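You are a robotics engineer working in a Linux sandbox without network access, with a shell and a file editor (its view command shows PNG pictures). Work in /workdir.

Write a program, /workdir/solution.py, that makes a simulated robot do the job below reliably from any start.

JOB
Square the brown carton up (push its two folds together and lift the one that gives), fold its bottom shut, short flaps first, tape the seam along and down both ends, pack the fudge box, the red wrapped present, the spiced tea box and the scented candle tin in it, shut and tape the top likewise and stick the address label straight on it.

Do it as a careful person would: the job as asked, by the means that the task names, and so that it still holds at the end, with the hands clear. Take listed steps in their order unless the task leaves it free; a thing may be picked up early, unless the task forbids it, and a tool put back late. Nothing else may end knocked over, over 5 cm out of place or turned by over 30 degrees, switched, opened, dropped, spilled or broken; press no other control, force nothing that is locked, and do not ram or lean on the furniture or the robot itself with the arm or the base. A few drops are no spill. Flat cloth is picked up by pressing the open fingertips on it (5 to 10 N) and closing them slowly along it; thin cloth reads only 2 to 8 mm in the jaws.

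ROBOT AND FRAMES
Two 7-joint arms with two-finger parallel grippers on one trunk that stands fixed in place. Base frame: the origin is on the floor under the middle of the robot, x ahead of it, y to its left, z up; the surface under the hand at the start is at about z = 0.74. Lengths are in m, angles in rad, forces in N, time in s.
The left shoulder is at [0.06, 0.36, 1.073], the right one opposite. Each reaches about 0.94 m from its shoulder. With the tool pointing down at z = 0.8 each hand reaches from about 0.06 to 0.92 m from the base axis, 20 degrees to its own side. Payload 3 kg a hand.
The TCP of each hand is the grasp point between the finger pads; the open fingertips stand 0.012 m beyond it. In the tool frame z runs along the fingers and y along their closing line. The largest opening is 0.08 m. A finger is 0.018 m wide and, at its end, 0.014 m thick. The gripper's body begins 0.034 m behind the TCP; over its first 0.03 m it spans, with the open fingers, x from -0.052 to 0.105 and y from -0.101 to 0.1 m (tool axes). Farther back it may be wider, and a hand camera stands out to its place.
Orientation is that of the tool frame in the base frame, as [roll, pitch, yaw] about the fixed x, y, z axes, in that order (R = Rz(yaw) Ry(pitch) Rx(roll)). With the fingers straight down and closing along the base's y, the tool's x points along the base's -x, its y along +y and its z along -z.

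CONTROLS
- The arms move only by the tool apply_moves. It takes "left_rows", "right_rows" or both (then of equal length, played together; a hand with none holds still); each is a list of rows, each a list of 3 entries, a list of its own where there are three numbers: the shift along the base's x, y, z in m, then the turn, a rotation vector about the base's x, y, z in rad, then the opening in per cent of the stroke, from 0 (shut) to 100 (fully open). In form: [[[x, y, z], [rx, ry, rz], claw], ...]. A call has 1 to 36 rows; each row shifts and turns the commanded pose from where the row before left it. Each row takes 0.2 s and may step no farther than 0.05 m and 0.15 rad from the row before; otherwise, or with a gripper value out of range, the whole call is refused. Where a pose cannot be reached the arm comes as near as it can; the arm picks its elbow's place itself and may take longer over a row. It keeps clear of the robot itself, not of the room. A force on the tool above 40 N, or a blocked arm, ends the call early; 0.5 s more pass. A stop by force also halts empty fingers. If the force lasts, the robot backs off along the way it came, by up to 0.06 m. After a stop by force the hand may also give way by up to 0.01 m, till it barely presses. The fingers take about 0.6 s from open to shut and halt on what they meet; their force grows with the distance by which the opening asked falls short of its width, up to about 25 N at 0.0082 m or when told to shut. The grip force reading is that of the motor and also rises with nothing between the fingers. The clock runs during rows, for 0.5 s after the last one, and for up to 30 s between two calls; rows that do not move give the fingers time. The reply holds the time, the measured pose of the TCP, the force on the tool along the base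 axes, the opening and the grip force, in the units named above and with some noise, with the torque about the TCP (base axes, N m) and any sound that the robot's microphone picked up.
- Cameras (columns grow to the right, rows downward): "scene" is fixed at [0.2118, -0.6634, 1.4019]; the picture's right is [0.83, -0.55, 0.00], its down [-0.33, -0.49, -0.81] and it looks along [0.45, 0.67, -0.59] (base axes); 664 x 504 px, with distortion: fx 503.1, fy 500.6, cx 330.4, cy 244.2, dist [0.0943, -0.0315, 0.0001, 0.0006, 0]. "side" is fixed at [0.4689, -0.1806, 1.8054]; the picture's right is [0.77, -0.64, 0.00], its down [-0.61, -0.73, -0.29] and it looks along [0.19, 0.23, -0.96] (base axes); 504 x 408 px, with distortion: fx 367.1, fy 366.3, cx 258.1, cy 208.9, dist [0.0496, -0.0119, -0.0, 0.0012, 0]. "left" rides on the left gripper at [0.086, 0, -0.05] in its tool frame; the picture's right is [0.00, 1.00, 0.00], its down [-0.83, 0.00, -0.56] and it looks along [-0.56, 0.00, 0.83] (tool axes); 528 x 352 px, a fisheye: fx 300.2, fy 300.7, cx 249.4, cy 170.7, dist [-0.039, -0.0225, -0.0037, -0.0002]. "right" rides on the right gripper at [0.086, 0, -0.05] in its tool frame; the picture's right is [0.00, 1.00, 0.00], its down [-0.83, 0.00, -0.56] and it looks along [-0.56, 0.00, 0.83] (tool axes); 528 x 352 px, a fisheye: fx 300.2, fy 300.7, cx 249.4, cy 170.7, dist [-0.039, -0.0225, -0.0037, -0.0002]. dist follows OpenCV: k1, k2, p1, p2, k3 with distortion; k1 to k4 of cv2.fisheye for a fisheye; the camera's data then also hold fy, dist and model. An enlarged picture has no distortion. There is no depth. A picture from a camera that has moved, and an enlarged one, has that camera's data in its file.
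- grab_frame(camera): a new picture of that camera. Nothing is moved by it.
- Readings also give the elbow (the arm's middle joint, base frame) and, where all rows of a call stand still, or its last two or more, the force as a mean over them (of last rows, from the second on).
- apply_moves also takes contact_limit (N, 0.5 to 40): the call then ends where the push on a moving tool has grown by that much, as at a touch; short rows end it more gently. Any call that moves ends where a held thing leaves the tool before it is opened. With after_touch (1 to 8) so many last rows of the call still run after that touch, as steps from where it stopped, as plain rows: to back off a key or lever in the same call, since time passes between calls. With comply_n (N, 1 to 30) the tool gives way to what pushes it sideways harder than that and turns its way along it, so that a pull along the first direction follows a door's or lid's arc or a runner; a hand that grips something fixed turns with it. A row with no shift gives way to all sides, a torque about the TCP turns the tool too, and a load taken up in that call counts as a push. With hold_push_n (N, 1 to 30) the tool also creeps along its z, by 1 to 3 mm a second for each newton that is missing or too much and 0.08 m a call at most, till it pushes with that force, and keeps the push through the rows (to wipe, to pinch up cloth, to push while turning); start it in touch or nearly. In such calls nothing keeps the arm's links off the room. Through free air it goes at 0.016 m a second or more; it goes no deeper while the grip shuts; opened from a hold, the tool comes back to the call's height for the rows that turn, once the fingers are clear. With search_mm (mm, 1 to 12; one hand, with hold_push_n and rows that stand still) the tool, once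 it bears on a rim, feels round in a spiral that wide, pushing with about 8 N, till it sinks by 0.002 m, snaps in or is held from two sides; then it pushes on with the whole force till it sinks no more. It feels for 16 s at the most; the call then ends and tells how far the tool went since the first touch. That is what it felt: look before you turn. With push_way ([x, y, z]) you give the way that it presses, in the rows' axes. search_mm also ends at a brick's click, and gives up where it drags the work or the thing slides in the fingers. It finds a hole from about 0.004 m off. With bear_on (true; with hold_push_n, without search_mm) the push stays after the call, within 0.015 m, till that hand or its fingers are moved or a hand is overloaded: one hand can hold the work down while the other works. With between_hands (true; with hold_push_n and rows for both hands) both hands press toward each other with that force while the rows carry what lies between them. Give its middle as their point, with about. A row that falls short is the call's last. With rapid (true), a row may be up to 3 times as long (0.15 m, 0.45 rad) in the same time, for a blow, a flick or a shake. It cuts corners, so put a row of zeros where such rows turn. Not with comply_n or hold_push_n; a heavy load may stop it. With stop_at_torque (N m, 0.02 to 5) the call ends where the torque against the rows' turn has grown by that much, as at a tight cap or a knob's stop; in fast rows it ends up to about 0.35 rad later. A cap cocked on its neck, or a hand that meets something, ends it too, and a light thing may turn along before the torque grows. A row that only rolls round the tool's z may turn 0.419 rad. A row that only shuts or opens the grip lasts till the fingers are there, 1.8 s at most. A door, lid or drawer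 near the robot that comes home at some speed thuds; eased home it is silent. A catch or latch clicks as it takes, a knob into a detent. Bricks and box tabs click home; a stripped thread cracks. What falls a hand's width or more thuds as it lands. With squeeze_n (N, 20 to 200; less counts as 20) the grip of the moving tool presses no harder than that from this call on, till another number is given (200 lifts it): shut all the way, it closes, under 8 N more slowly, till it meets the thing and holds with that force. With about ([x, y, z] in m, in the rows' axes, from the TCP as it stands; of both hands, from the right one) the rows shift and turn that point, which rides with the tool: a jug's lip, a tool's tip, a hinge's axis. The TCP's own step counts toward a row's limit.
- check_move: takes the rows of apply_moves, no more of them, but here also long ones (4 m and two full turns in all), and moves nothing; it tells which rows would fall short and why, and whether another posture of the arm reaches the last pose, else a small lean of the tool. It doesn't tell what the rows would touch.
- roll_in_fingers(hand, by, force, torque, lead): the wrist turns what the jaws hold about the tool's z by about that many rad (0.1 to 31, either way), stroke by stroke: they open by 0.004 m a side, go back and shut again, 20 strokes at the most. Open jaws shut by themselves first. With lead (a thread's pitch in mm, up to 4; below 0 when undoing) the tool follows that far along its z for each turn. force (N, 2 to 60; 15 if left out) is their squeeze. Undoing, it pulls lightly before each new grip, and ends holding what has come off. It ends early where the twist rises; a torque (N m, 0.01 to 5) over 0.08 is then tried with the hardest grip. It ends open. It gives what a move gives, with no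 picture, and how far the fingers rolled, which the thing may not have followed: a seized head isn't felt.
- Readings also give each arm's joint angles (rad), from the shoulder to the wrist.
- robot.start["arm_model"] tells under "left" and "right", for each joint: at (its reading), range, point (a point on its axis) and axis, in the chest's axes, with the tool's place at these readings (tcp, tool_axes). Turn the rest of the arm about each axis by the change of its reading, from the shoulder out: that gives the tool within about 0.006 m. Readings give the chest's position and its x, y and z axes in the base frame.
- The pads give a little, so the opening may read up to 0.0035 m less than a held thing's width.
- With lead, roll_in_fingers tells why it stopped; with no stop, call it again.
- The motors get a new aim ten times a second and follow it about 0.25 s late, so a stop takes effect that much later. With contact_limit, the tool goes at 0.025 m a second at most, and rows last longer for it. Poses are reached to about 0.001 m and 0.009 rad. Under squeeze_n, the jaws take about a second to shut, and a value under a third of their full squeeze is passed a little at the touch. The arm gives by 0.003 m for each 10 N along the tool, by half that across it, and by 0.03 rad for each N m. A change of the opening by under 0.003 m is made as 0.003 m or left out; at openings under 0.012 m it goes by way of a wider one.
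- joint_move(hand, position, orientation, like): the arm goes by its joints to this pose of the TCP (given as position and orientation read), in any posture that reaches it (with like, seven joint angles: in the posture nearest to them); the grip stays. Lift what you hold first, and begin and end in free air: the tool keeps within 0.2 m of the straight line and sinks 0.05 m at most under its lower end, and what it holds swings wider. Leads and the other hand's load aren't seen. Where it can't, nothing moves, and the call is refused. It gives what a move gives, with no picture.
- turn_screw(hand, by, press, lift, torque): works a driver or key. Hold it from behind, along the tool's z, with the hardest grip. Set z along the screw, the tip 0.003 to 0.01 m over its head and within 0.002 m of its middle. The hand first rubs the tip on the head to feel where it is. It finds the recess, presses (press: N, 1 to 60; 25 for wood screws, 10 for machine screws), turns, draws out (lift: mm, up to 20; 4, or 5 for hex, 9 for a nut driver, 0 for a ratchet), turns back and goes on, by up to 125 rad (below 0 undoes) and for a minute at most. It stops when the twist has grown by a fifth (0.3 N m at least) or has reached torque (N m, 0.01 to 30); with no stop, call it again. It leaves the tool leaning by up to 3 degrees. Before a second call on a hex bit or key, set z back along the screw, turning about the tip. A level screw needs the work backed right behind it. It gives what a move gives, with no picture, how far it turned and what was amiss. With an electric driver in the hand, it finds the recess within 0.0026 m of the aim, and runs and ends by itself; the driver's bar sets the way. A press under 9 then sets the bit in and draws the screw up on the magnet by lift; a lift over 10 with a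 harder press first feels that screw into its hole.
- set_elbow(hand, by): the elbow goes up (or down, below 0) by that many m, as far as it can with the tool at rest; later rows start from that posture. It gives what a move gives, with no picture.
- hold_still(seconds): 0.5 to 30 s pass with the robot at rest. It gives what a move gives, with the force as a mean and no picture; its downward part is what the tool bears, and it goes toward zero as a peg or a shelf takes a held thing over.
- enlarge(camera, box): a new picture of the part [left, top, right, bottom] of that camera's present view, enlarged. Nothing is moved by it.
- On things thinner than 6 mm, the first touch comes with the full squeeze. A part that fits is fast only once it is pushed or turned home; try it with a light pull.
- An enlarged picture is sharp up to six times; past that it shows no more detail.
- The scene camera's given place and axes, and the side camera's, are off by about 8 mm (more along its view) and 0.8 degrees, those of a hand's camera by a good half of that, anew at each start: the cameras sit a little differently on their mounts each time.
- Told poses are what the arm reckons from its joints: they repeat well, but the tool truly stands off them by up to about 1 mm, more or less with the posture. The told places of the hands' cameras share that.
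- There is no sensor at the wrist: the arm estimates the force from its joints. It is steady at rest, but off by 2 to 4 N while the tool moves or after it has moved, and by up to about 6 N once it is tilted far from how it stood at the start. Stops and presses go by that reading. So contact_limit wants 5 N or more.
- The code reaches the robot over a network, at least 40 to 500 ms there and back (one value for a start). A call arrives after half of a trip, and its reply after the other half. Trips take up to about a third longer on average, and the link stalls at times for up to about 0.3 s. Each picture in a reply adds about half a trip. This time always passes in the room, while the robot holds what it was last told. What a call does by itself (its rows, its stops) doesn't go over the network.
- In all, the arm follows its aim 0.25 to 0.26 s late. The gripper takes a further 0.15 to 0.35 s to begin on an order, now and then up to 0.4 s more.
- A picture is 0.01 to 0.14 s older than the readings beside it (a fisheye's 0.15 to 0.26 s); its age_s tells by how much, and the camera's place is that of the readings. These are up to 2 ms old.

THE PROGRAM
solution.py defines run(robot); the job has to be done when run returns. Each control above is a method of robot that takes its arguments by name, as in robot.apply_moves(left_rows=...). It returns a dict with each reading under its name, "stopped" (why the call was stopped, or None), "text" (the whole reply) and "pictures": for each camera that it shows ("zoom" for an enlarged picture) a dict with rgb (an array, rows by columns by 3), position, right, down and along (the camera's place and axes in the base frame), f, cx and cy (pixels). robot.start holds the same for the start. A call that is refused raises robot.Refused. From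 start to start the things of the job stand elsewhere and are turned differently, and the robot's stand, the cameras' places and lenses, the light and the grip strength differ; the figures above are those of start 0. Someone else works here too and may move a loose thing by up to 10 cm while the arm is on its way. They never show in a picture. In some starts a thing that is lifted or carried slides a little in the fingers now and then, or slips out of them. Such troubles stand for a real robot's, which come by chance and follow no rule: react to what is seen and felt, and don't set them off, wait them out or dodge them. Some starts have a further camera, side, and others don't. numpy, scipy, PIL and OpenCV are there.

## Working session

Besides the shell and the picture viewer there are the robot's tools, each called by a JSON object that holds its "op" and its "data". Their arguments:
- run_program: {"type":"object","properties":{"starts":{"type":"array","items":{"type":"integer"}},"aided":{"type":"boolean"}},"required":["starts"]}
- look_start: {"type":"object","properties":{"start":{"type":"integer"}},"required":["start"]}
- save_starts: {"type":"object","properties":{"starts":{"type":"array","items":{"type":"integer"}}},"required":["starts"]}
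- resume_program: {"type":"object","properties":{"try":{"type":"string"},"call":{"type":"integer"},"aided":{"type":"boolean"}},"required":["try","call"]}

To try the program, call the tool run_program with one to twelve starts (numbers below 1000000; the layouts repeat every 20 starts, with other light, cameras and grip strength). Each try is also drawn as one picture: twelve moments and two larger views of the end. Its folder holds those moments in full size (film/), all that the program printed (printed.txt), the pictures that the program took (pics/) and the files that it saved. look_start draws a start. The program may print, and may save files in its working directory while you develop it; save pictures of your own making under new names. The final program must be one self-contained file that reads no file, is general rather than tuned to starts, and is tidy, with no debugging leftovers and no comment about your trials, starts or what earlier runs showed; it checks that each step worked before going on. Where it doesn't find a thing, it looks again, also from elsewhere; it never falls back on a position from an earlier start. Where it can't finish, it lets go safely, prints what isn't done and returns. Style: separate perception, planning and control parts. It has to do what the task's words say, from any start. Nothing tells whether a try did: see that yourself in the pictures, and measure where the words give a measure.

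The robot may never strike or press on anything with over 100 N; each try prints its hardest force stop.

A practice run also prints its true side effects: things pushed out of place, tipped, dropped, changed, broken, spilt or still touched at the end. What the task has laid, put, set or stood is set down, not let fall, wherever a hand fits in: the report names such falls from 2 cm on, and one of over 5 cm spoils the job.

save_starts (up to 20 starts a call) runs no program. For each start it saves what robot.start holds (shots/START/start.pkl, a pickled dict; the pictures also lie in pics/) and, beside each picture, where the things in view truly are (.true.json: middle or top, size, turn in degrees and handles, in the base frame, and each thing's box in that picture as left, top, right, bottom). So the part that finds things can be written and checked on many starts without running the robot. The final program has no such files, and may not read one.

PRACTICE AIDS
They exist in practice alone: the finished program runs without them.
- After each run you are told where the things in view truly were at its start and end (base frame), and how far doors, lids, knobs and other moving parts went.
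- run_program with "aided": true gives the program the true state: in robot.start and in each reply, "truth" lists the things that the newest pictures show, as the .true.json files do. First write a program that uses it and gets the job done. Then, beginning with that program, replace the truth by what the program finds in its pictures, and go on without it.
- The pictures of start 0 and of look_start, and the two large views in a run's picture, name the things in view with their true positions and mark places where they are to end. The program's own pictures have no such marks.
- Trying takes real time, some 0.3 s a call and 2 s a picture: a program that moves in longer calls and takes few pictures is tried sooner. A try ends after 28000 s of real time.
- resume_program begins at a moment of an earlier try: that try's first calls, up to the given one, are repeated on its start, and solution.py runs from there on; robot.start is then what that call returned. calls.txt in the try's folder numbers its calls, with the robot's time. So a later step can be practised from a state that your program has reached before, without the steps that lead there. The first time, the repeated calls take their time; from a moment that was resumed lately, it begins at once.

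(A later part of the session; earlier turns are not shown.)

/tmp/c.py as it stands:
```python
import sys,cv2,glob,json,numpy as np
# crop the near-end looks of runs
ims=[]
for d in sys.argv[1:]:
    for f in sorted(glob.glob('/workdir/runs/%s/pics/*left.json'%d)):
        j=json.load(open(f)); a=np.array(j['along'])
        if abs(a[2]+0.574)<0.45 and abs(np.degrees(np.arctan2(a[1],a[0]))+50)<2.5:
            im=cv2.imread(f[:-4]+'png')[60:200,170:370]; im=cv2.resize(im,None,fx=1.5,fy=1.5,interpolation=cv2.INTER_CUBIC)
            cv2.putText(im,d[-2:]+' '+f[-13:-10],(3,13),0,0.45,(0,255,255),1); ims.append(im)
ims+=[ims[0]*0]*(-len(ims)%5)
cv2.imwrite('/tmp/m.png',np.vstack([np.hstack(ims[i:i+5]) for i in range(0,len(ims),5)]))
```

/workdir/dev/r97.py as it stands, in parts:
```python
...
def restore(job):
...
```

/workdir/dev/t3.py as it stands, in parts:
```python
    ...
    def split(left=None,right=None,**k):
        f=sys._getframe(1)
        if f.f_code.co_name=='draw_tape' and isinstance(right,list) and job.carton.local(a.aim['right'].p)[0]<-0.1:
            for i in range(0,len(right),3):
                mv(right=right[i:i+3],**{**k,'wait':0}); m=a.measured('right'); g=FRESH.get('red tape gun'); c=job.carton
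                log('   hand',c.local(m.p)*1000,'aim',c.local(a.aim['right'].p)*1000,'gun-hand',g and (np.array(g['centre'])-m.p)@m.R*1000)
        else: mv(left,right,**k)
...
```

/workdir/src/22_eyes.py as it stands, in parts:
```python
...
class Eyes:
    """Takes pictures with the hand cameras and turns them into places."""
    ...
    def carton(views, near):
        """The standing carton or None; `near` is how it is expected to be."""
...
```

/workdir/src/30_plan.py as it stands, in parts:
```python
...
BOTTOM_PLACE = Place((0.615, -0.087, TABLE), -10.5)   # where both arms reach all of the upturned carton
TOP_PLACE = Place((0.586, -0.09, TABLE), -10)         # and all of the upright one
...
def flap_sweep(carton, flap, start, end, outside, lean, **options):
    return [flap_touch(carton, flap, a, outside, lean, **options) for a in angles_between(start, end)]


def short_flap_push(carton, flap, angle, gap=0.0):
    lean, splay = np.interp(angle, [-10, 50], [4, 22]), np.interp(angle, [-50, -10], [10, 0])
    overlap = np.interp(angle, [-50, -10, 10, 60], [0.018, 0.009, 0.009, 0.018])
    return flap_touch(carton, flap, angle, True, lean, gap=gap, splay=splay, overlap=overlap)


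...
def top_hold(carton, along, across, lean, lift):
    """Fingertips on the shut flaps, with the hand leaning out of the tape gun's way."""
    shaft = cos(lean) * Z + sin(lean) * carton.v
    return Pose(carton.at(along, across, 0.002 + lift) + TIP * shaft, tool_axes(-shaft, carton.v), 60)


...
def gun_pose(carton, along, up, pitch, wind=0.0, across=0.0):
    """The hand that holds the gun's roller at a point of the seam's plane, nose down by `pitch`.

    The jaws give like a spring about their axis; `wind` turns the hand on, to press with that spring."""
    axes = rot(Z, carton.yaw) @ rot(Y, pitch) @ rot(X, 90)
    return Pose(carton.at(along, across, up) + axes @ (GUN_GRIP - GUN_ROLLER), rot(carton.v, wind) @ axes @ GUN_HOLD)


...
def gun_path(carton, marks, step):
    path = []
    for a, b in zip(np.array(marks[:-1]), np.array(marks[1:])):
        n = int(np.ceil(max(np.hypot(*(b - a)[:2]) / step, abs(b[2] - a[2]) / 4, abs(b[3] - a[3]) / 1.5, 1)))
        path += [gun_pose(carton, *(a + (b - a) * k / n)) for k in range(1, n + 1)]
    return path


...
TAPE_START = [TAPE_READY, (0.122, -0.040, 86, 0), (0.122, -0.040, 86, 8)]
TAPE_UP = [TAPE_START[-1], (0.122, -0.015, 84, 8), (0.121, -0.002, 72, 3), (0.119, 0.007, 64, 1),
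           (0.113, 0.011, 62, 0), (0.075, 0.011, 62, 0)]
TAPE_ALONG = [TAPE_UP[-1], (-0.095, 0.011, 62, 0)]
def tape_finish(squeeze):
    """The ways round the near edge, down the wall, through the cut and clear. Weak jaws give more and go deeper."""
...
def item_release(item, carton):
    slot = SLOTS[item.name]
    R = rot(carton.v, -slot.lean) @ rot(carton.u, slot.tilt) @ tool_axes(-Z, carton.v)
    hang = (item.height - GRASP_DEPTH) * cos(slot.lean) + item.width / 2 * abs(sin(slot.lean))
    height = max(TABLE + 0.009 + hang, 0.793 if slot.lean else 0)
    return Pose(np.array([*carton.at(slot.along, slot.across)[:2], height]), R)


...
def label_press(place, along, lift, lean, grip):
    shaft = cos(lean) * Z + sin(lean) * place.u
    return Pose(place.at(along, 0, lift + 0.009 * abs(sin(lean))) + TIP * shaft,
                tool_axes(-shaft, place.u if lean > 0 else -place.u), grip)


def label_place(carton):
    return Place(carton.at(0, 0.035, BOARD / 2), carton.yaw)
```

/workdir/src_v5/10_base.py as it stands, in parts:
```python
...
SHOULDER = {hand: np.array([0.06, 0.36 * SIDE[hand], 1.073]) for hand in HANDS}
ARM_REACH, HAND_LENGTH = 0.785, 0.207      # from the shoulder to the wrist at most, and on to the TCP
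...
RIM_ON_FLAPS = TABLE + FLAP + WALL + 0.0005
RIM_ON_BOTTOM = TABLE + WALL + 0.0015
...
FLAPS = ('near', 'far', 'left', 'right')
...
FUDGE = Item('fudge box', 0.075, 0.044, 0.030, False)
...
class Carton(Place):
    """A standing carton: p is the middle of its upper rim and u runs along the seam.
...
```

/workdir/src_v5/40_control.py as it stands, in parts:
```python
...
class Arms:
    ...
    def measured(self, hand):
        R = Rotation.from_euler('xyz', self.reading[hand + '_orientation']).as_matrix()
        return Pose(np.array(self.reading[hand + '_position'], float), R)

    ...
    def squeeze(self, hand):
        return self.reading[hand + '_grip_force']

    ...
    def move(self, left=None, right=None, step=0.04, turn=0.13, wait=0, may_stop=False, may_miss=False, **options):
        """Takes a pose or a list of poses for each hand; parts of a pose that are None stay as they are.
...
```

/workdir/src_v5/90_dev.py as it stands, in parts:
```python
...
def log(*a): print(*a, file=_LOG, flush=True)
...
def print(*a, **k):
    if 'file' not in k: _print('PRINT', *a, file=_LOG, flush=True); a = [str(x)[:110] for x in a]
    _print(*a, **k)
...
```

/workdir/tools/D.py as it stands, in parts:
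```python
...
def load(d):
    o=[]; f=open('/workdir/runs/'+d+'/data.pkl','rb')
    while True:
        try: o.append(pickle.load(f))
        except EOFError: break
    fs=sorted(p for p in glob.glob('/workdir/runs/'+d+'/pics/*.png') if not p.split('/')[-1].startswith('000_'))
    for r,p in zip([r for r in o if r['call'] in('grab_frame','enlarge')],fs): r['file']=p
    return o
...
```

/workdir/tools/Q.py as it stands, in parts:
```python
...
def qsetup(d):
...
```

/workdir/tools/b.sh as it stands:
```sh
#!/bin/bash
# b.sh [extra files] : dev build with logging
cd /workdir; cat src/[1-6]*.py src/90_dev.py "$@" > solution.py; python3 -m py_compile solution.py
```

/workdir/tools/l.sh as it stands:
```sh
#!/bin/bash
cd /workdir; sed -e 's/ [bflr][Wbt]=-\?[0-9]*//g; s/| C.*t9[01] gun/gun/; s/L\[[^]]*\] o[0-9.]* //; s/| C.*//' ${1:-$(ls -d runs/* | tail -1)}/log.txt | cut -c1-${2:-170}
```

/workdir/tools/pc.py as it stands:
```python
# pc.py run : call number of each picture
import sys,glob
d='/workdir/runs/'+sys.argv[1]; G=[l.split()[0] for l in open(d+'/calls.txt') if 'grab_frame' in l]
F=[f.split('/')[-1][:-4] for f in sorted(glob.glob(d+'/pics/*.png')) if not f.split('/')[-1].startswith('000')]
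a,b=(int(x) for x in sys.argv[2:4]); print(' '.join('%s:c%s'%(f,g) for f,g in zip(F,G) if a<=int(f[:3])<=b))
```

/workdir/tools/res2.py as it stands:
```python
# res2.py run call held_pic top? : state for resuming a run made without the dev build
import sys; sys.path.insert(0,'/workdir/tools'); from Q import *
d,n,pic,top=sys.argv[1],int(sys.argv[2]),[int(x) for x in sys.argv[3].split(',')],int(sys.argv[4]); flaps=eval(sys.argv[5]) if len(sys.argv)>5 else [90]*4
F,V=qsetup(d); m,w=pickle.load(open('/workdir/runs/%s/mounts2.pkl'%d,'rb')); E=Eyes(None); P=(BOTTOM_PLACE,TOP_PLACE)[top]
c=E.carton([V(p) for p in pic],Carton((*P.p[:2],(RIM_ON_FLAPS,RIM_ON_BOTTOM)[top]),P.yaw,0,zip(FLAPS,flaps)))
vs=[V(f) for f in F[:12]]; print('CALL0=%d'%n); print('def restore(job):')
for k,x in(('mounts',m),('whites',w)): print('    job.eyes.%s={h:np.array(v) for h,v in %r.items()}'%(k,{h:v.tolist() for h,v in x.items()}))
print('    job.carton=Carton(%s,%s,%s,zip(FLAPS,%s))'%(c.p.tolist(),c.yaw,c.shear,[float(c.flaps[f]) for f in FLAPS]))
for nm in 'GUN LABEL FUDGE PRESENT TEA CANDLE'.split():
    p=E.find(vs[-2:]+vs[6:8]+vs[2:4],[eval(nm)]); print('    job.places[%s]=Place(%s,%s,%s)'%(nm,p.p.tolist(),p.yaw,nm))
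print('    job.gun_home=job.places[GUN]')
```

{"op": "resume_program", "data": {"try": "113_start97", "call": 174, "aided": true}}

```text
start 97: the program ran to its end; ended at 418 s after 7 calls; force stops 0; side effects: none; picture: runs/114_start97/film.png
truly, at the start (base frame, m): brown carton middle [0.635, -0.058, 0.742], turned -113.0 degrees; fudge box middle [0.627, 0.199, 0.761], turned -2.0 degrees; brown carton inside top [0.594, -0.041, 0.818], turned -113.0 degrees; red wrapped present middle [0.529, 0.293, 0.763], turned 0.0 degrees; spiced tea box middle [0.629, 0.291, 0.765], turned 3.0 degrees; scented candle tin middle [0.529, 0.199, 0.764], turned -90.0 degrees; address label middle [0.754, 0.205, 0.815], turned -86.0 degrees; plywood mat middle [0.579, 0.245, 0.743], turned -90.0 degrees; brown carton back top flap middle [0.658, -0.231, 0.751], turned to 0.0 degrees (shut 90.0, open 0.0); brown carton back wall middle [0.576, -0.196, 0.751], turned to 178.0 degrees (shut 90.0, open 0.0); brown carton right top flap middle [0.641, -0.262, 0.744], turned to -0.0 degrees (shut 90.0, open 0.0); brown carton right wall middle [0.563, -0.229, 0.744], turned to 2.0 degrees (shut 90.0, open 0.0); brown carton front top flap middle [0.717, -0.093, 0.742], turned to 0.0 degrees (shut 90.0, open 0.0); brown carton left top flap middle [0.727, -0.059, 0.748], turned to 0.0 degrees (shut 90.0, open 0.0); brown carton left wall middle [0.648, -0.026, 0.748], turned to 2.0 degrees (shut 90.0, open 0.0); brown carton back bottom flap middle [0.494, -0.162, 0.751], turned to 0.0 degrees (shut 90.0, open 0.0)
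truly, at the end (base frame, m): brown carton middle [0.47, -0.089, 0.866], turned 159.0 degrees; fudge box middle [0.627, 0.199, 0.761], turned -2.0 degrees; brown carton inside top [0.442, -0.161, 0.911], turned 159.0 degrees; red wrapped present middle [0.529, 0.293, 0.763], turned 0.0 degrees; spiced tea box middle [0.629, 0.291, 0.765], turned 3.0 degrees; scented candle tin middle [0.529, 0.199, 0.764], turned -90.0 degrees; address label middle [0.754, 0.205, 0.815], turned -86.0 degrees; red tape gun middle [0.659, -0.457, 0.769], turned 1.0 degrees; brown carton left wall middle [0.546, -0.202, 0.866], turned to 89.9 degrees (shut 90.0, open 0.0); red christmas t-shirt middle [0.876, -0.612, 0.781], its own corners (two of the hem, then the upper outer ends) [[0.867, -0.536, 0.746], [0.886, -0.607, 0.745], [0.775, -0.653, 0.745], [0.954, -0.555, 0.745]], the middle of its top edge [0.86, -0.669, 0.75], 18% lying open; washing tray middle [0.864, -0.605, 0.751], turned -179.0 degrees; brown carton left top flap middle [0.546, -0.202, 0.782], turned to 0.2 degrees (shut 90.0, open 0.0); brown carton left bottom flap middle [0.51, -0.188, 0.916], turned to 85.6 degrees (shut 90.0, open 0.0); brown carton front bottom flap middle [0.461, -0.111, 0.947], turned to 37.5 degrees (shut 90.0, open 0.0); brown carton back wall middle [0.414, -0.232, 0.866], turned to 90.1 degrees (shut 90.0, open 0.0); brown carton back top flap middle [0.414, -0.231, 0.778], turned to 1.3 degrees (shut 90.0, open 0.0)
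truly, parts that move: brown carton back top flap turns from 90 (shut) to 0 (open) degrees: 0 at the start, -0.4 to 2.2 on the way, 1.3 at the end; brown carton back wall turns from 90 (shut) to 0 (open) degrees: 178 at the start, 45.1 to 178 on the way, 90.1 at the end; brown carton right top flap turns from 90 (shut) to 0 (open) degrees: -0 at the start, -0 to 0.1 on the way, 0.1 at the end; brown carton right wall turns from 90 (shut) to 0 (open) degrees: 2 at the start, 2 to 134.9 on the way, 87.7 at the end; brown carton front top flap turns from 90 (shut) to 0 (open) degrees: 0 at the start, -0.3 to 2.8 on the way, 0 at the end; brown carton left top flap turns from 90 (shut) to 0 (open) degrees: 0 at the start, 0 to 0.2 on the way, 0.2 at the end; brown carton left wall turns from 90 (shut) to 0 (open) degrees: 2 at the start, 2 to 134.9 on the way, 89.9 at the end; brown carton back bottom flap turns from 90 (shut) to 0 (open) degrees: 0 at the start, -62.4 to 90.3 on the way, 37.5 at the end
```

```bash
cd /workdir; sed -e 's/ [bflr][Wbt]=-\?[0-9]*//g; s/L\[[^]]*\] o[0-9.]* //; s/ q.* g[0-9]* / /' runs/114_start97/log.txt | cut -c1-190
```

```text
175 t401 tip_gun_over:1458 R[-1, -1, 1] o79.5 | C[0.63, -0.011, 0.866] y169.0 t90 gun[0.82, -0.218, 0.789] y-107.0 t90
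176 t403 tip_gun_over:1459 R[-2, 0, 0] o79.5 | C[0.629, -0.014, 0.867] y168.0 t90 gun[0.82, -0.218, 0.789] y-107.0 t90
177 t405 tip_gun_over:1460 R[-2, 0, 0] o54.6 | C[0.629, -0.014, 0.866] y168.0 t90 gun[0.82, -0.218, 0.789] y-107.0 t90
178 t410 tip_gun_over:1462 R[1, 0, -2] o54.6 | C[0.47, -0.089, 0.866] y159.0 t90 gun[0.649, -0.347, 0.802] y14.0 t90
179 t414 tip_gun_over:1463 R[2, 1, -2] o54.4 | C[0.47, -0.089, 0.866] y159.0 t90 gun[0.656, -0.38, 0.796] y1.0 t54
180 t416 tip_gun_over:1465 R[2, 0, 2] o80.0 | C[0.47, -0.089, 0.866] y159.0 t90 gun[0.658, -0.385, 0.791] y-1.0 t48
181 t418 tip_gun_over:1466 R[2, 2, 1] o80.0 | C[0.47, -0.089, 0.866] y159.0 t90 gun[0.659, -0.457, 0.769] y1.0 t0
```

```bash
cd /workdir; python3 /tmp/c.py 113_start91 113_start101; for s in 91 101; do python3 - <<E
import glob,json,numpy as np
d='/workdir/runs/113_start$s'; G=[l.split()[0] for l in open(d+'/calls.txt') if 'grab_frame' in l]
F=[f for f in sorted(glob.glob(d+'/pics/*.json')) if not f.split('/')[-1].startswith('000')]
C=[l.split() for l in open(d+'/calls.txt')]
for f,g in zip(F,G):
    a=np.array(json.load(open(f))['along'])
    if 'left' in f and abs(a[2]+0.574)<0.45 and abs(np.degrees(np.arctan2(a[1],a[0]))+50)<2.5:
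        n=int(g); print(f[-13:-5],'call',g,' '.join('%s%s:%.1f'%(c[0],c[3][0],float(c[1])-float(b[1])) for b,c in zip(C[n-27:n],C[n-26:n])))
E
done
```

```text
149_left call 122 97a:2.9 98a:1.0 99g:0.2 100a:1.0 101a:3.7 102a:5.3 103a:3.2 104a:0.9 105a:1.3 106a:2.9 107a:5.5 108a:1.4 109a:0.9 110a:1.3 111a:2.9 112a:6.4 113a:4.1 114a:3.1 115s:1.0 116a:5.2 117a:5.1 118a:1.7 119a:1.7 120a:5.7 121a:0.8 122g:0.2
326_left call 285 260a:1.2 261a:2.9 262a:5.5 263a:1.5 264a:0.8 265a:1.3 266a:2.9 267a:5.2 268a:0.9 269a:0.9 270a:0.9 271a:0.8 272a:0.9 273a:0.9 274a:0.9 275a:0.9 276a:0.8 277a:0.9 278a:4.3 279a:4.7 280a:1.6 281a:2.5 282a:3.5 283a:5.1 284a:0.9 285g:0.1
399_left call 354 329a:2.9 330a:1.1 331g:0.2 332a:3.8 333a:5.2 334a:3.5 335a:0.9 336a:1.3 337a:2.8 338a:5.5 339a:1.5 340a:0.9 341a:1.3 342a:2.8 343a:8.1 344a:4.0 345a:3.1 346s:2.1 347a:5.1 348a:5.0 349a:0.9 350a:1.6 351a:1.7 352a:6.3 353a:0.8 354g:0.2
145_left call 118 93a:5.0 94a:2.9 95a:1.0 96g:0.0 97a:3.7 98a:5.2 99a:3.1 100a:0.8 101a:1.2 102a:2.8 103a:5.4 104a:1.5 105a:0.8 106a:1.2 107a:2.8 108a:6.3 109a:3.6 110a:3.0 111s:0.9 112a:5.3 113a:4.9 114a:1.6 115a:1.5 116a:5.6 117a:0.8 118g:0.1
327_left call 286 261a:1.2 262a:2.8 263a:5.4 264a:1.5 265a:0.8 266a:1.2 267a:2.7 268a:5.3 269a:0.7 270a:0.8 271a:0.8 272a:0.8 273a:0.7 274a:0.8 275a:0.8 276a:0.8 277a:0.8 278a:0.8 279a:4.2 280a:4.6 281a:1.5 282a:2.4 283a:3.4 284a:5.0 285a:0.8 286g:0.0
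406_left call 361 336a:2.8 337a:5.4 338a:1.4 339a:0.9 340a:1.1 341a:2.8 342a:5.0 343a:0.7 344a:0.8 345a:0.8 346a:0.8 347a:0.7 348a:0.8 349a:0.8 350a:0.8 351a:0.8 352a:0.7 353a:0.8 354a:4.4 355a:4.6 356a:1.6 357a:2.3 358a:3.4 359a:5.1 360a:0.8 361g:0.1
475_left call 427 402a:2.7 403a:1.0 404g:0.1 405a:3.6 406a:5.2 407a:3.5 408a:0.8 409a:1.1 410a:2.8 411a:5.4 412a:2.2 413a:1.0 414a:1.9 415a:2.8 416a:8.1 417a:3.6 418a:2.9 419s:2.0 420a:5.0 421a:4.9 422a:0.8 423a:1.6 424a:1.6 425a:6.2 426a:0.8 427g:0.0
```

View /tmp/m.png

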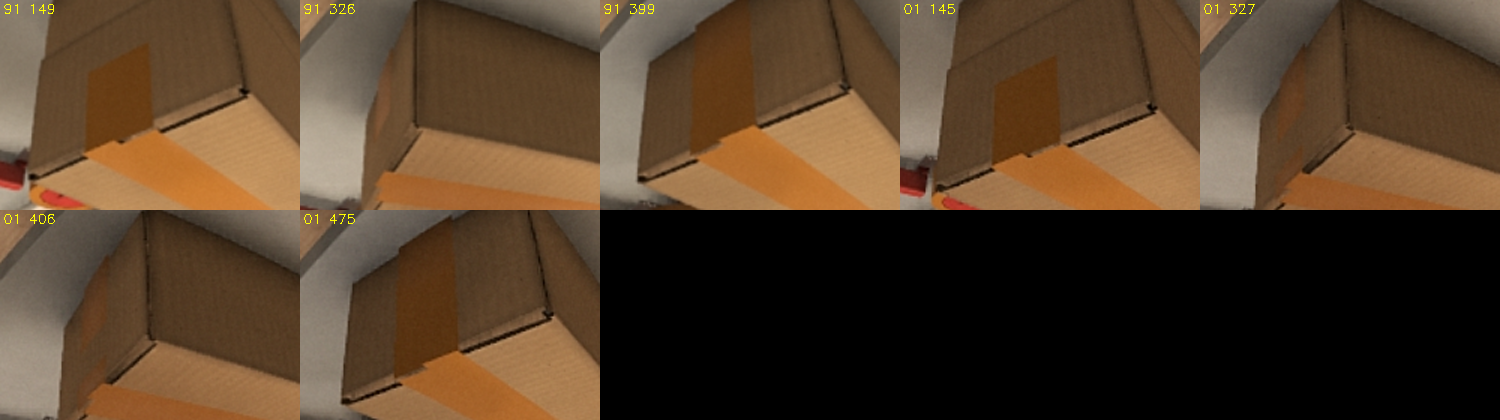

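```bash
cd /workdir; python3 tools/pc.py 113_start91 285 326; python3 tools/pc.py 113_start101 285 475; python3 tools/pc.py 113_start91 360 399
```

```text
286_right:c247 294_right:c255 326_left:c285
286_right:c247 288_right:c249 295_right:c256 327_left:c286 328_right:c287 330_left:c289 331_right:c290 335_right:c294 345_left:c303 346_right:c304 361_right:c318 363_right:c320 365_right:c322 373_right:c330 406_left:c361 407_right:c362 409_left:c364 410_right:c365 414_right:c369 424_left:c378 425_right:c379 439_right:c393 441_right:c395 444_right:c397 451_right:c404 475_left:c427
361_right:c318 363_right:c320 366_right:c323 375_right:c331 399_left:c354
```

```bash
cd /workdir; python3 tools/pc.py 113_start91 270 286; python3 - <<'E'
import sys; sys.path.insert(0,'/workdir/tools'); from Q import *
np.set_printoptions(precision=3)
for d in ['113_start%d'%i for i in (90,91,92,93,94,95,96,98,99,100,101)]:
    F,V=qsetup(d); E=Eyes(None); out=[]
    for f in F:
        v=json.load(open(f[:-3]+'json')); a=np.array(v['along'])
        if 'right' in f and abs(np.degrees(np.arctan2(a[1],a[0]))-112)<1.5 and int(f.split('/')[-1][:3])>200:
            c=E.carton([V(f)],Carton((*TOP_PLACE.p[:2],RIM_ON_BOTTOM),TOP_PLACE.yaw,0,zip(FLAPS,[90]*4)))
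            out.append('%s %s'%(f[-13:-10],c and '%s %.1f'%(c.p[:2],c.yaw)))
    print(d,out)
E
```

```text
282_right:c243 284_right:c245 286_right:c247
113_start90 ['282 [ 0.591 -0.09 ] -8.0']
113_start91 ['282 [ 0.584 -0.098] -6.2', '361 [ 0.588 -0.09 ] -10.4']
113_start92 ['229 None', '407 [ 0.585 -0.088] -8.4']
113_start93 ['330 [ 0.584 -0.09 ] -9.1']
113_start94 ['284 [ 0.59  -0.092] -8.9']
113_start95 ['279 [ 0.586 -0.088] -8.8', '324 [ 0.588 -0.077] -5.5']
113_start96 ['284 [ 0.591 -0.086] -8.9']
113_start98 ['281 [ 0.585 -0.085] -7.7']
113_start99 ['286 [ 0.585 -0.091] -8.6']
113_start100 ['281 [ 0.585 -0.085] -8.9']
113_start101 ['283 [ 0.585 -0.094] -7.5', '361 [ 0.587 -0.096] -5.9', '439 [ 0.588 -0.09 ] -10.2']
```

```bash
cd /workdir; python3 tools/res2.py 113_start91 266 282 1 > dev/r91.py; cat >> dev/r91.py <<'E'
LIMIT=4
def main(job,steps):
    restore(job); arms=job.arms; arms.aim['right']=gun_pose(job.carton,*TAPE_ALONG[-1])._replace(grip=0)
    log(arms.aim['right'].p, arms.measured('right').p, arms.reading['right_joint angles'], arms.reading['left_joint angles'], arms.reading['right_elbow'], arms.squeeze('right'))
    over,down,cut,leave=tape_finish(arms.squeeze('right'))
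    try: arms.move(right=gun_path(job.carton,over,0.004))
    finally: log(arms.reading['right_joint angles'],arms.reading['right_elbow'],arms.reading['right_position'])
E
tools/b.sh dev/r91.py; python3 - <<'E'
import pickle
s=pickle.load(open('/workdir/shots/0/start.pkl','rb')); print([j['range'] for j in s['arm_model']['right']['joints']] if 'joints' in s['arm_model']['right'] else s['arm_model']['right'])
E
```

```text
{'at': [0.24679, -0.08884, 0.09041, 2.34031, 0.0103, 0.89029, 0.32987], 'range': [[-2.86234, 2.86234], [-1.72788, 1.72788], [-2.86234, 2.86234], [0.10472, 3.03687], [-2.86234, 2.86234], [-0.57596, 3.12414], [-3.64774, 2.07694]], 'point': [[0.06, -0.36, 0.0], [0.06, -0.36, 0.0], [0.0328, -0.3669, 0.3148], [0.1103, -0.3396, 0.322], [0.4414, -0.2252, 0.1444], [0.4414, -0.2252, 0.1444], [0.5246, -0.1966, 0.0374]], 'axis': [[0.0, 0.0, 1.0], [-0.2443, 0.9697, 0.0], [-0.0861, -0.0217, 0.9961], [-0.3306, 0.9437, -0.008], [0.735, 0.2521, -0.6295], [-0.3245, 0.9459, -0.0001], [-0.0004, -0.0002, -1.0]], 'slides': [False, False, False, False, False, False, False], 'tcp': [0.5246, -0.1967, -0.0626], 'tool_axes': [[-1.0, -0.0006, 0.0004], [-0.0006, 1.0, -0.0002], [-0.0004, -0.0002, -1.0]]}
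```

{"op": "resume_program", "data": {"try": "113_start91", "call": 266}}

```text
start 91: the program ran to its end; ended at 622 s after 2 calls; force stops 0; side effects: parcel front top is still touched; tape gun is still touched; picture: runs/115_start91/film.png
truly, at the start (base frame, m): brown carton middle [0.631, -0.077, 0.742], turned -97.0 degrees; fudge box middle [0.629, 0.206, 0.761], turned -5.0 degrees; brown carton inside top [0.587, -0.072, 0.818], turned -97.0 degrees; red wrapped present middle [0.537, 0.306, 0.763], turned -3.0 degrees; spiced tea box middle [0.637, 0.298, 0.765], turned 0.0 degrees; scented candle tin middle [0.531, 0.212, 0.764], turned -93.0 degrees; address label middle [0.758, 0.224, 0.815], turned -108.0 degrees; brown carton back wall middle [0.613, -0.226, 0.751], turned to 178.0 degrees (shut 90.0, open 0.0); brown carton back top flap middle [0.701, -0.237, 0.751], turned to 0.0 degrees (shut 90.0, open 0.0); brown carton back bottom flap middle [0.525, -0.215, 0.751], turned to 0.0 degrees (shut 90.0, open 0.0); red tape gun middle [0.653, -0.416, 0.769], turned 8.0 degrees; brown carton front top flap middle [0.72, -0.088, 0.742], turned to 0.0 degrees (shut 90.0, open 0.0); brown carton left wall middle [0.636, -0.042, 0.748], turned to 2.0 degrees (shut 90.0, open 0.0); brown carton front bottom flap middle [0.543, -0.066, 0.742], turned to 0.0 degrees (shut 90.0, open 0.0); brown carton left top flap middle [0.72, -0.053, 0.748], turned to 0.0 degrees (shut 90.0, open 0.0); plywood mat middle [0.584, 0.255, 0.743], turned -93.0 degrees
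truly, at the end (base frame, m): brown carton middle [0.589, -0.022, 0.792], turned -6.0 degrees; fudge box middle [0.648, -0.112, 0.762], turned -97.0 degrees; brown carton inside top [0.58, -0.098, 0.748], turned -6.0 degrees; red wrapped present middle [0.517, -0.095, 0.764], turned -94.0 degrees; spiced tea box middle [0.58, -0.123, 0.762], turned -96.0 degrees; scented candle tin middle [0.588, -0.058, 0.762], turned 167.0 degrees; address label middle [0.758, 0.224, 0.815], turned -108.0 degrees; brown carton right top flap middle [0.657, -0.108, 0.839], turned to 90.0 degrees (shut 90.0, open 0.0); red tape gun middle [0.354, -0.076, 0.953], turned -7.0 degrees; brown carton front top flap middle [0.585, -0.06, 0.843], turned to 90.3 degrees (shut 90.0, open 0.0); brown carton back top flap middle [0.583, -0.137, 0.843], turned to 90.3 degrees (shut 90.0, open 0.0); brown carton right wall middle [0.695, -0.111, 0.792], turned to 87.5 degrees (shut 90.0, open 0.0); brown carton back wall middle [0.578, -0.175, 0.792], turned to 92.5 degrees (shut 90.0, open 0.0); brown carton front bottom flap middle [0.585, -0.06, 0.742], turned to 90.0 degrees (shut 90.0, open 0.0); brown carton left top flap middle [0.511, -0.089, 0.839], turned to 90.0 degrees (shut 90.0, open 0.0); brown carton back bottom flap middle [0.583, -0.137, 0.742], turned to 90.0 degrees (shut 90.0, open 0.0)
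truly, parts that move: brown carton back wall turns from 90 (shut) to 0 (open) degrees: 178 at the start, 45 to 178 on the way, 92.5 at the end; brown carton back top flap turns from 90 (shut) to 0 (open) degrees: 0 at the start, -62.6 to 90.3 on the way, 90.3 at the end; brown carton back bottom flap turns from 90 (shut) to 0 (open) degrees: 0 at the start, -62.6 to 90.3 on the way, 90 at the end; brown carton front top flap turns from 90 (shut) to 0 (open) degrees: 0 at the start, -79 to 90.3 on the way, 90.3 at the end; brown carton left wall turns from 90 (shut) to 0 (open) degrees: 2 at the start, 2 to 135 on the way, 87.5 at the end; brown carton front bottom flap turns from 90 (shut) to 0 (open) degrees: 0 at the start, -79.3 to 90.3 on the way, 90 at the end; brown carton left top flap turns from 90 (shut) to 0 (open) degrees: 0 at the start, -67.9 to 123.9 on the way, 90 at the end; brown carton left bottom flap turns from 90 (shut) to 0 (open) degrees: 0 at the start, 0 to 126.7 on the way, 89.7 at the end
Trouble('a pose was out of reach')
```

```bash
cd /workdir; cut -c1-330 runs/115_start91/log.txt
```

```text
[ 0.4335 -0.082   1.0297] [ 0.434  -0.0827  1.033 ] [-0.152, -0.332, 0.538, 2.749, 1.977, 1.098, 0.187] [-0.192, 1.197, 1.056, 1.508, -0.771, 0.754, -0.775] [0.0311, -0.313, 1.3948] 35.1
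267 t621  L[-6, 4, 20] o48.8 R[6, 1, -1] o22.1 q0.47 g35 |  right hand out of reach, approached as far as the arm can: row 21 (row 21: the arm would meet the robot's body; short by 0.006 m and 0.035 rad) heard: rip
268 t622  L[-6, 4, 20] o48.8 R[5, 1, -1] o22.1 q0.37 g35 |  right hand out of reach, approached as far as the arm can: row 1 (row 1: the arm would meet the robot's body; short by 0.018 m and 0.105 rad)
[1.463, -0.482, -0.965, 3.033, 2.457, 0.871, -1.161] [0.1161, -0.4721, 1.3751] [0.308, -0.0689, 0.9589]
EXC Trouble('a pose was out of reach') [('move', 1131)]
PRINT Trouble('a pose was out of reach')
```

```bash
cd /workdir; cat > /tmp/a.py <<'E'
import sys; sys.path.insert(0,'/workdir/tools'); from Q import *
np.set_printoptions(precision=3)
def W(h,p): return p.p-HAND_LENGTH*p.R[:,2]-SHOULDER[h]
def D(h,ps): d=[np.linalg.norm(W(h,p)) for p in ps]; return min(d),max(d)
def near(x,y,yaw,z=RIM_ON_BOTTOM):
    c=Carton((x,y,z),yaw); o=tape_finish(35); return [round(D('right',gun_path(c,m,0.004))[0],3) for m in o]+[np.round(W('right',gun_pose(c,*o[0][3])),3)]
def far(x,y,yaw):
    c=Carton((x,y,RIM_ON_BOTTOM),yaw); push=dict(outside=False,lean=18,splay=6)
    return np.round([D('right',flap_sweep(c,'far',0,-130,**push))[1], D('right',[short_flap_push(c,'far',a,0.012) for a in range(-75,70,10)])[1],D('left',[top_hold(c,0.065,0.005,26,0)])[1],D('left',[item_release(FUDGE,c)])[1],D('right',[label_press(label_place(c),0.04,0,22,0)])[1]],3)
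for n,c in (('F',(0.584,-0.098,-6.2)),('F',(0.585,-0.094,-7.5)),('F',(0.587,-0.096,-5.9)),('ok',(0.591,-0.09,-8)),('ok',(0.585,-0.088,-8.4)),('ok',(0.584,-0.09,-9.1)),('ok',(0.585,-0.091,-8.6)),('ok',(0.588,-0.077,-5.5))): print(n,c,near(*c))
print('bottom',near(0.615,-0.087,-10.5,RIM_ON_FLAPS))
for c in ((0.586,-0.09,-10),(0.596,-0.09,-10),(0.586,-0.08,-10),(0.586,-0.09,-13),(0.59,-0.086,-12)): print(c,near(*c),far(*c))
E
python3 /tmp/a.py
```

```text
F (0.584, -0.098, -6.2) [np.float64(0.217), np.float64(0.241), np.float64(0.254), np.float64(0.277), array([ 0.147,  0.104, -0.133])]
F (0.585, -0.094, -7.5) [np.float64(0.221), np.float64(0.245), np.float64(0.257), np.float64(0.278), array([ 0.145,  0.117, -0.133])]
F (0.587, -0.096, -5.9) [np.float64(0.22), np.float64(0.244), np.float64(0.257), np.float64(0.281), array([ 0.151,  0.104, -0.133])]
ok (0.591, -0.09, -8) [np.float64(0.228), np.float64(0.252), np.float64(0.264), np.float64(0.284), array([ 0.149,  0.124, -0.133])]
ok (0.585, -0.088, -8.4) [np.float64(0.225), np.float64(0.25), np.float64(0.261), np.float64(0.279), array([ 0.142,  0.129, -0.133])]
ok (0.584, -0.09, -9.1) [np.float64(0.225), np.float64(0.25), np.float64(0.26), np.float64(0.277), array([ 0.14 ,  0.132, -0.133])]
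ok (0.585, -0.091, -8.6) [np.float64(0.224), np.float64(0.249), np.float64(0.259), np.float64(0.278), array([ 0.142,  0.127, -0.133])]
ok (0.588, -0.077, -5.5) [np.float64(0.229), np.float64(0.252), np.float64(0.266), np.float64(0.289), array([ 0.153,  0.121, -0.133])]
bottom [np.float64(0.229), np.float64(0.238), np.float64(0.254), np.float64(0.3), array([ 0.167,  0.144, -0.059])]
(0.586, -0.09, -10) [np.float64(0.228), np.float64(0.253), np.float64(0.262), np.float64(0.279), array([ 0.139,  0.138, -0.133])] [0.782 0.763 0.708 0.706 0.711]
(0.596, -0.09, -10) [np.float64(0.235), np.float64(0.259), np.float64(0.269), np.float64(0.288), array([ 0.149,  0.138, -0.133])] [0.792 0.773 0.716 0.713 0.721]
(0.586, -0.08, -10) [np.float64(0.234), np.float64(0.258), np.float64(0.267), np.float64(0.283), array([ 0.139,  0.148, -0.133])] [0.785 0.765 0.703 0.699 0.716]
(0.586, -0.09, -13) [np.float64(0.235), np.float64(0.261), np.float64(0.267), np.float64(0.279), array([ 0.133,  0.158, -0.133])] [0.776 0.756 0.714 0.704 0.709]
(0.59, -0.086, -12) [np.float64(0.238), np.float64(0.262), np.float64(0.27), np.float64(0.284), array([ 0.139,  0.155, -0.133])] [0.783 0.763 0.713 0.705 0.715]
```

```bash
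cd /workdir; cat > /tmp/b.py <<'E'
exec(open('/tmp/a.py').read().split('for n,c in')[0])
R=[]
for d in ['113_start%d'%i for i in range(90,102)]+['110_start%d'%i for i in range(78,90)]:
    F,V=qsetup(d); E=Eyes(None)
    for f in F:
        v=json.load(open(f[:-3]+'json')); a=np.array(v['along'])
        if 'right' in f and abs(np.degrees(np.arctan2(a[1],a[0]))-112)<1.5 and int(f.split('/')[-1][:3])<120:
            c=E.carton([V(f)],Carton((*BOTTOM_PLACE.p[:2],RIM_ON_FLAPS),BOTTOM_PLACE.yaw,0,zip(FLAPS,[90]*4)))
            if c: R.append([*c.p[:2],c.yaw,near(*c.p[:2],c.yaw,RIM_ON_FLAPS)[0]])
R=np.array(R); print(R.mean(0),R.std(0),np.sort(R[:,3]))
def farb(x,y,yaw):
    c=Carton((x,y,RIM_ON_FLAPS),yaw)
    return np.round([D('right',[short_flap_push(c,'far',a,0.012) for a in range(-15,70,10)])[1],D('left',[top_hold(c,0.065,0.005,26,0)])[1],D('right',gun_path(c,TAPE_START+TAPE_UP[1:],0.005))[1]],3)
for c in ((0.615,-0.087,-10.5),(0.617,-0.085,-11.5)): print(c,near(*c,RIM_ON_FLAPS),farb(*c))
E
python3 /tmp/b.py
```

```text
[ 0.614 -0.086 -9.529  0.226] [0.001 0.002 0.902 0.003] [0.221 0.223 0.223 0.223 0.224 0.224 0.224 0.224 0.225 0.225 0.225 0.226 0.227 0.227 0.227 0.227 0.228 0.228 0.228 0.228 0.228 0.231 0.232 0.232]
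(0.615, -0.087, -10.5) [np.float64(0.229), np.float64(0.238), np.float64(0.254), np.float64(0.3), array([ 0.167,  0.144, -0.059])] [0.766 0.733 0.673]
(0.617, -0.085, -11.5) [np.float64(0.234), np.float64(0.243), np.float64(0.258), np.float64(0.302), array([ 0.167,  0.153, -0.059])] [0.767 0.736 0.671]
```

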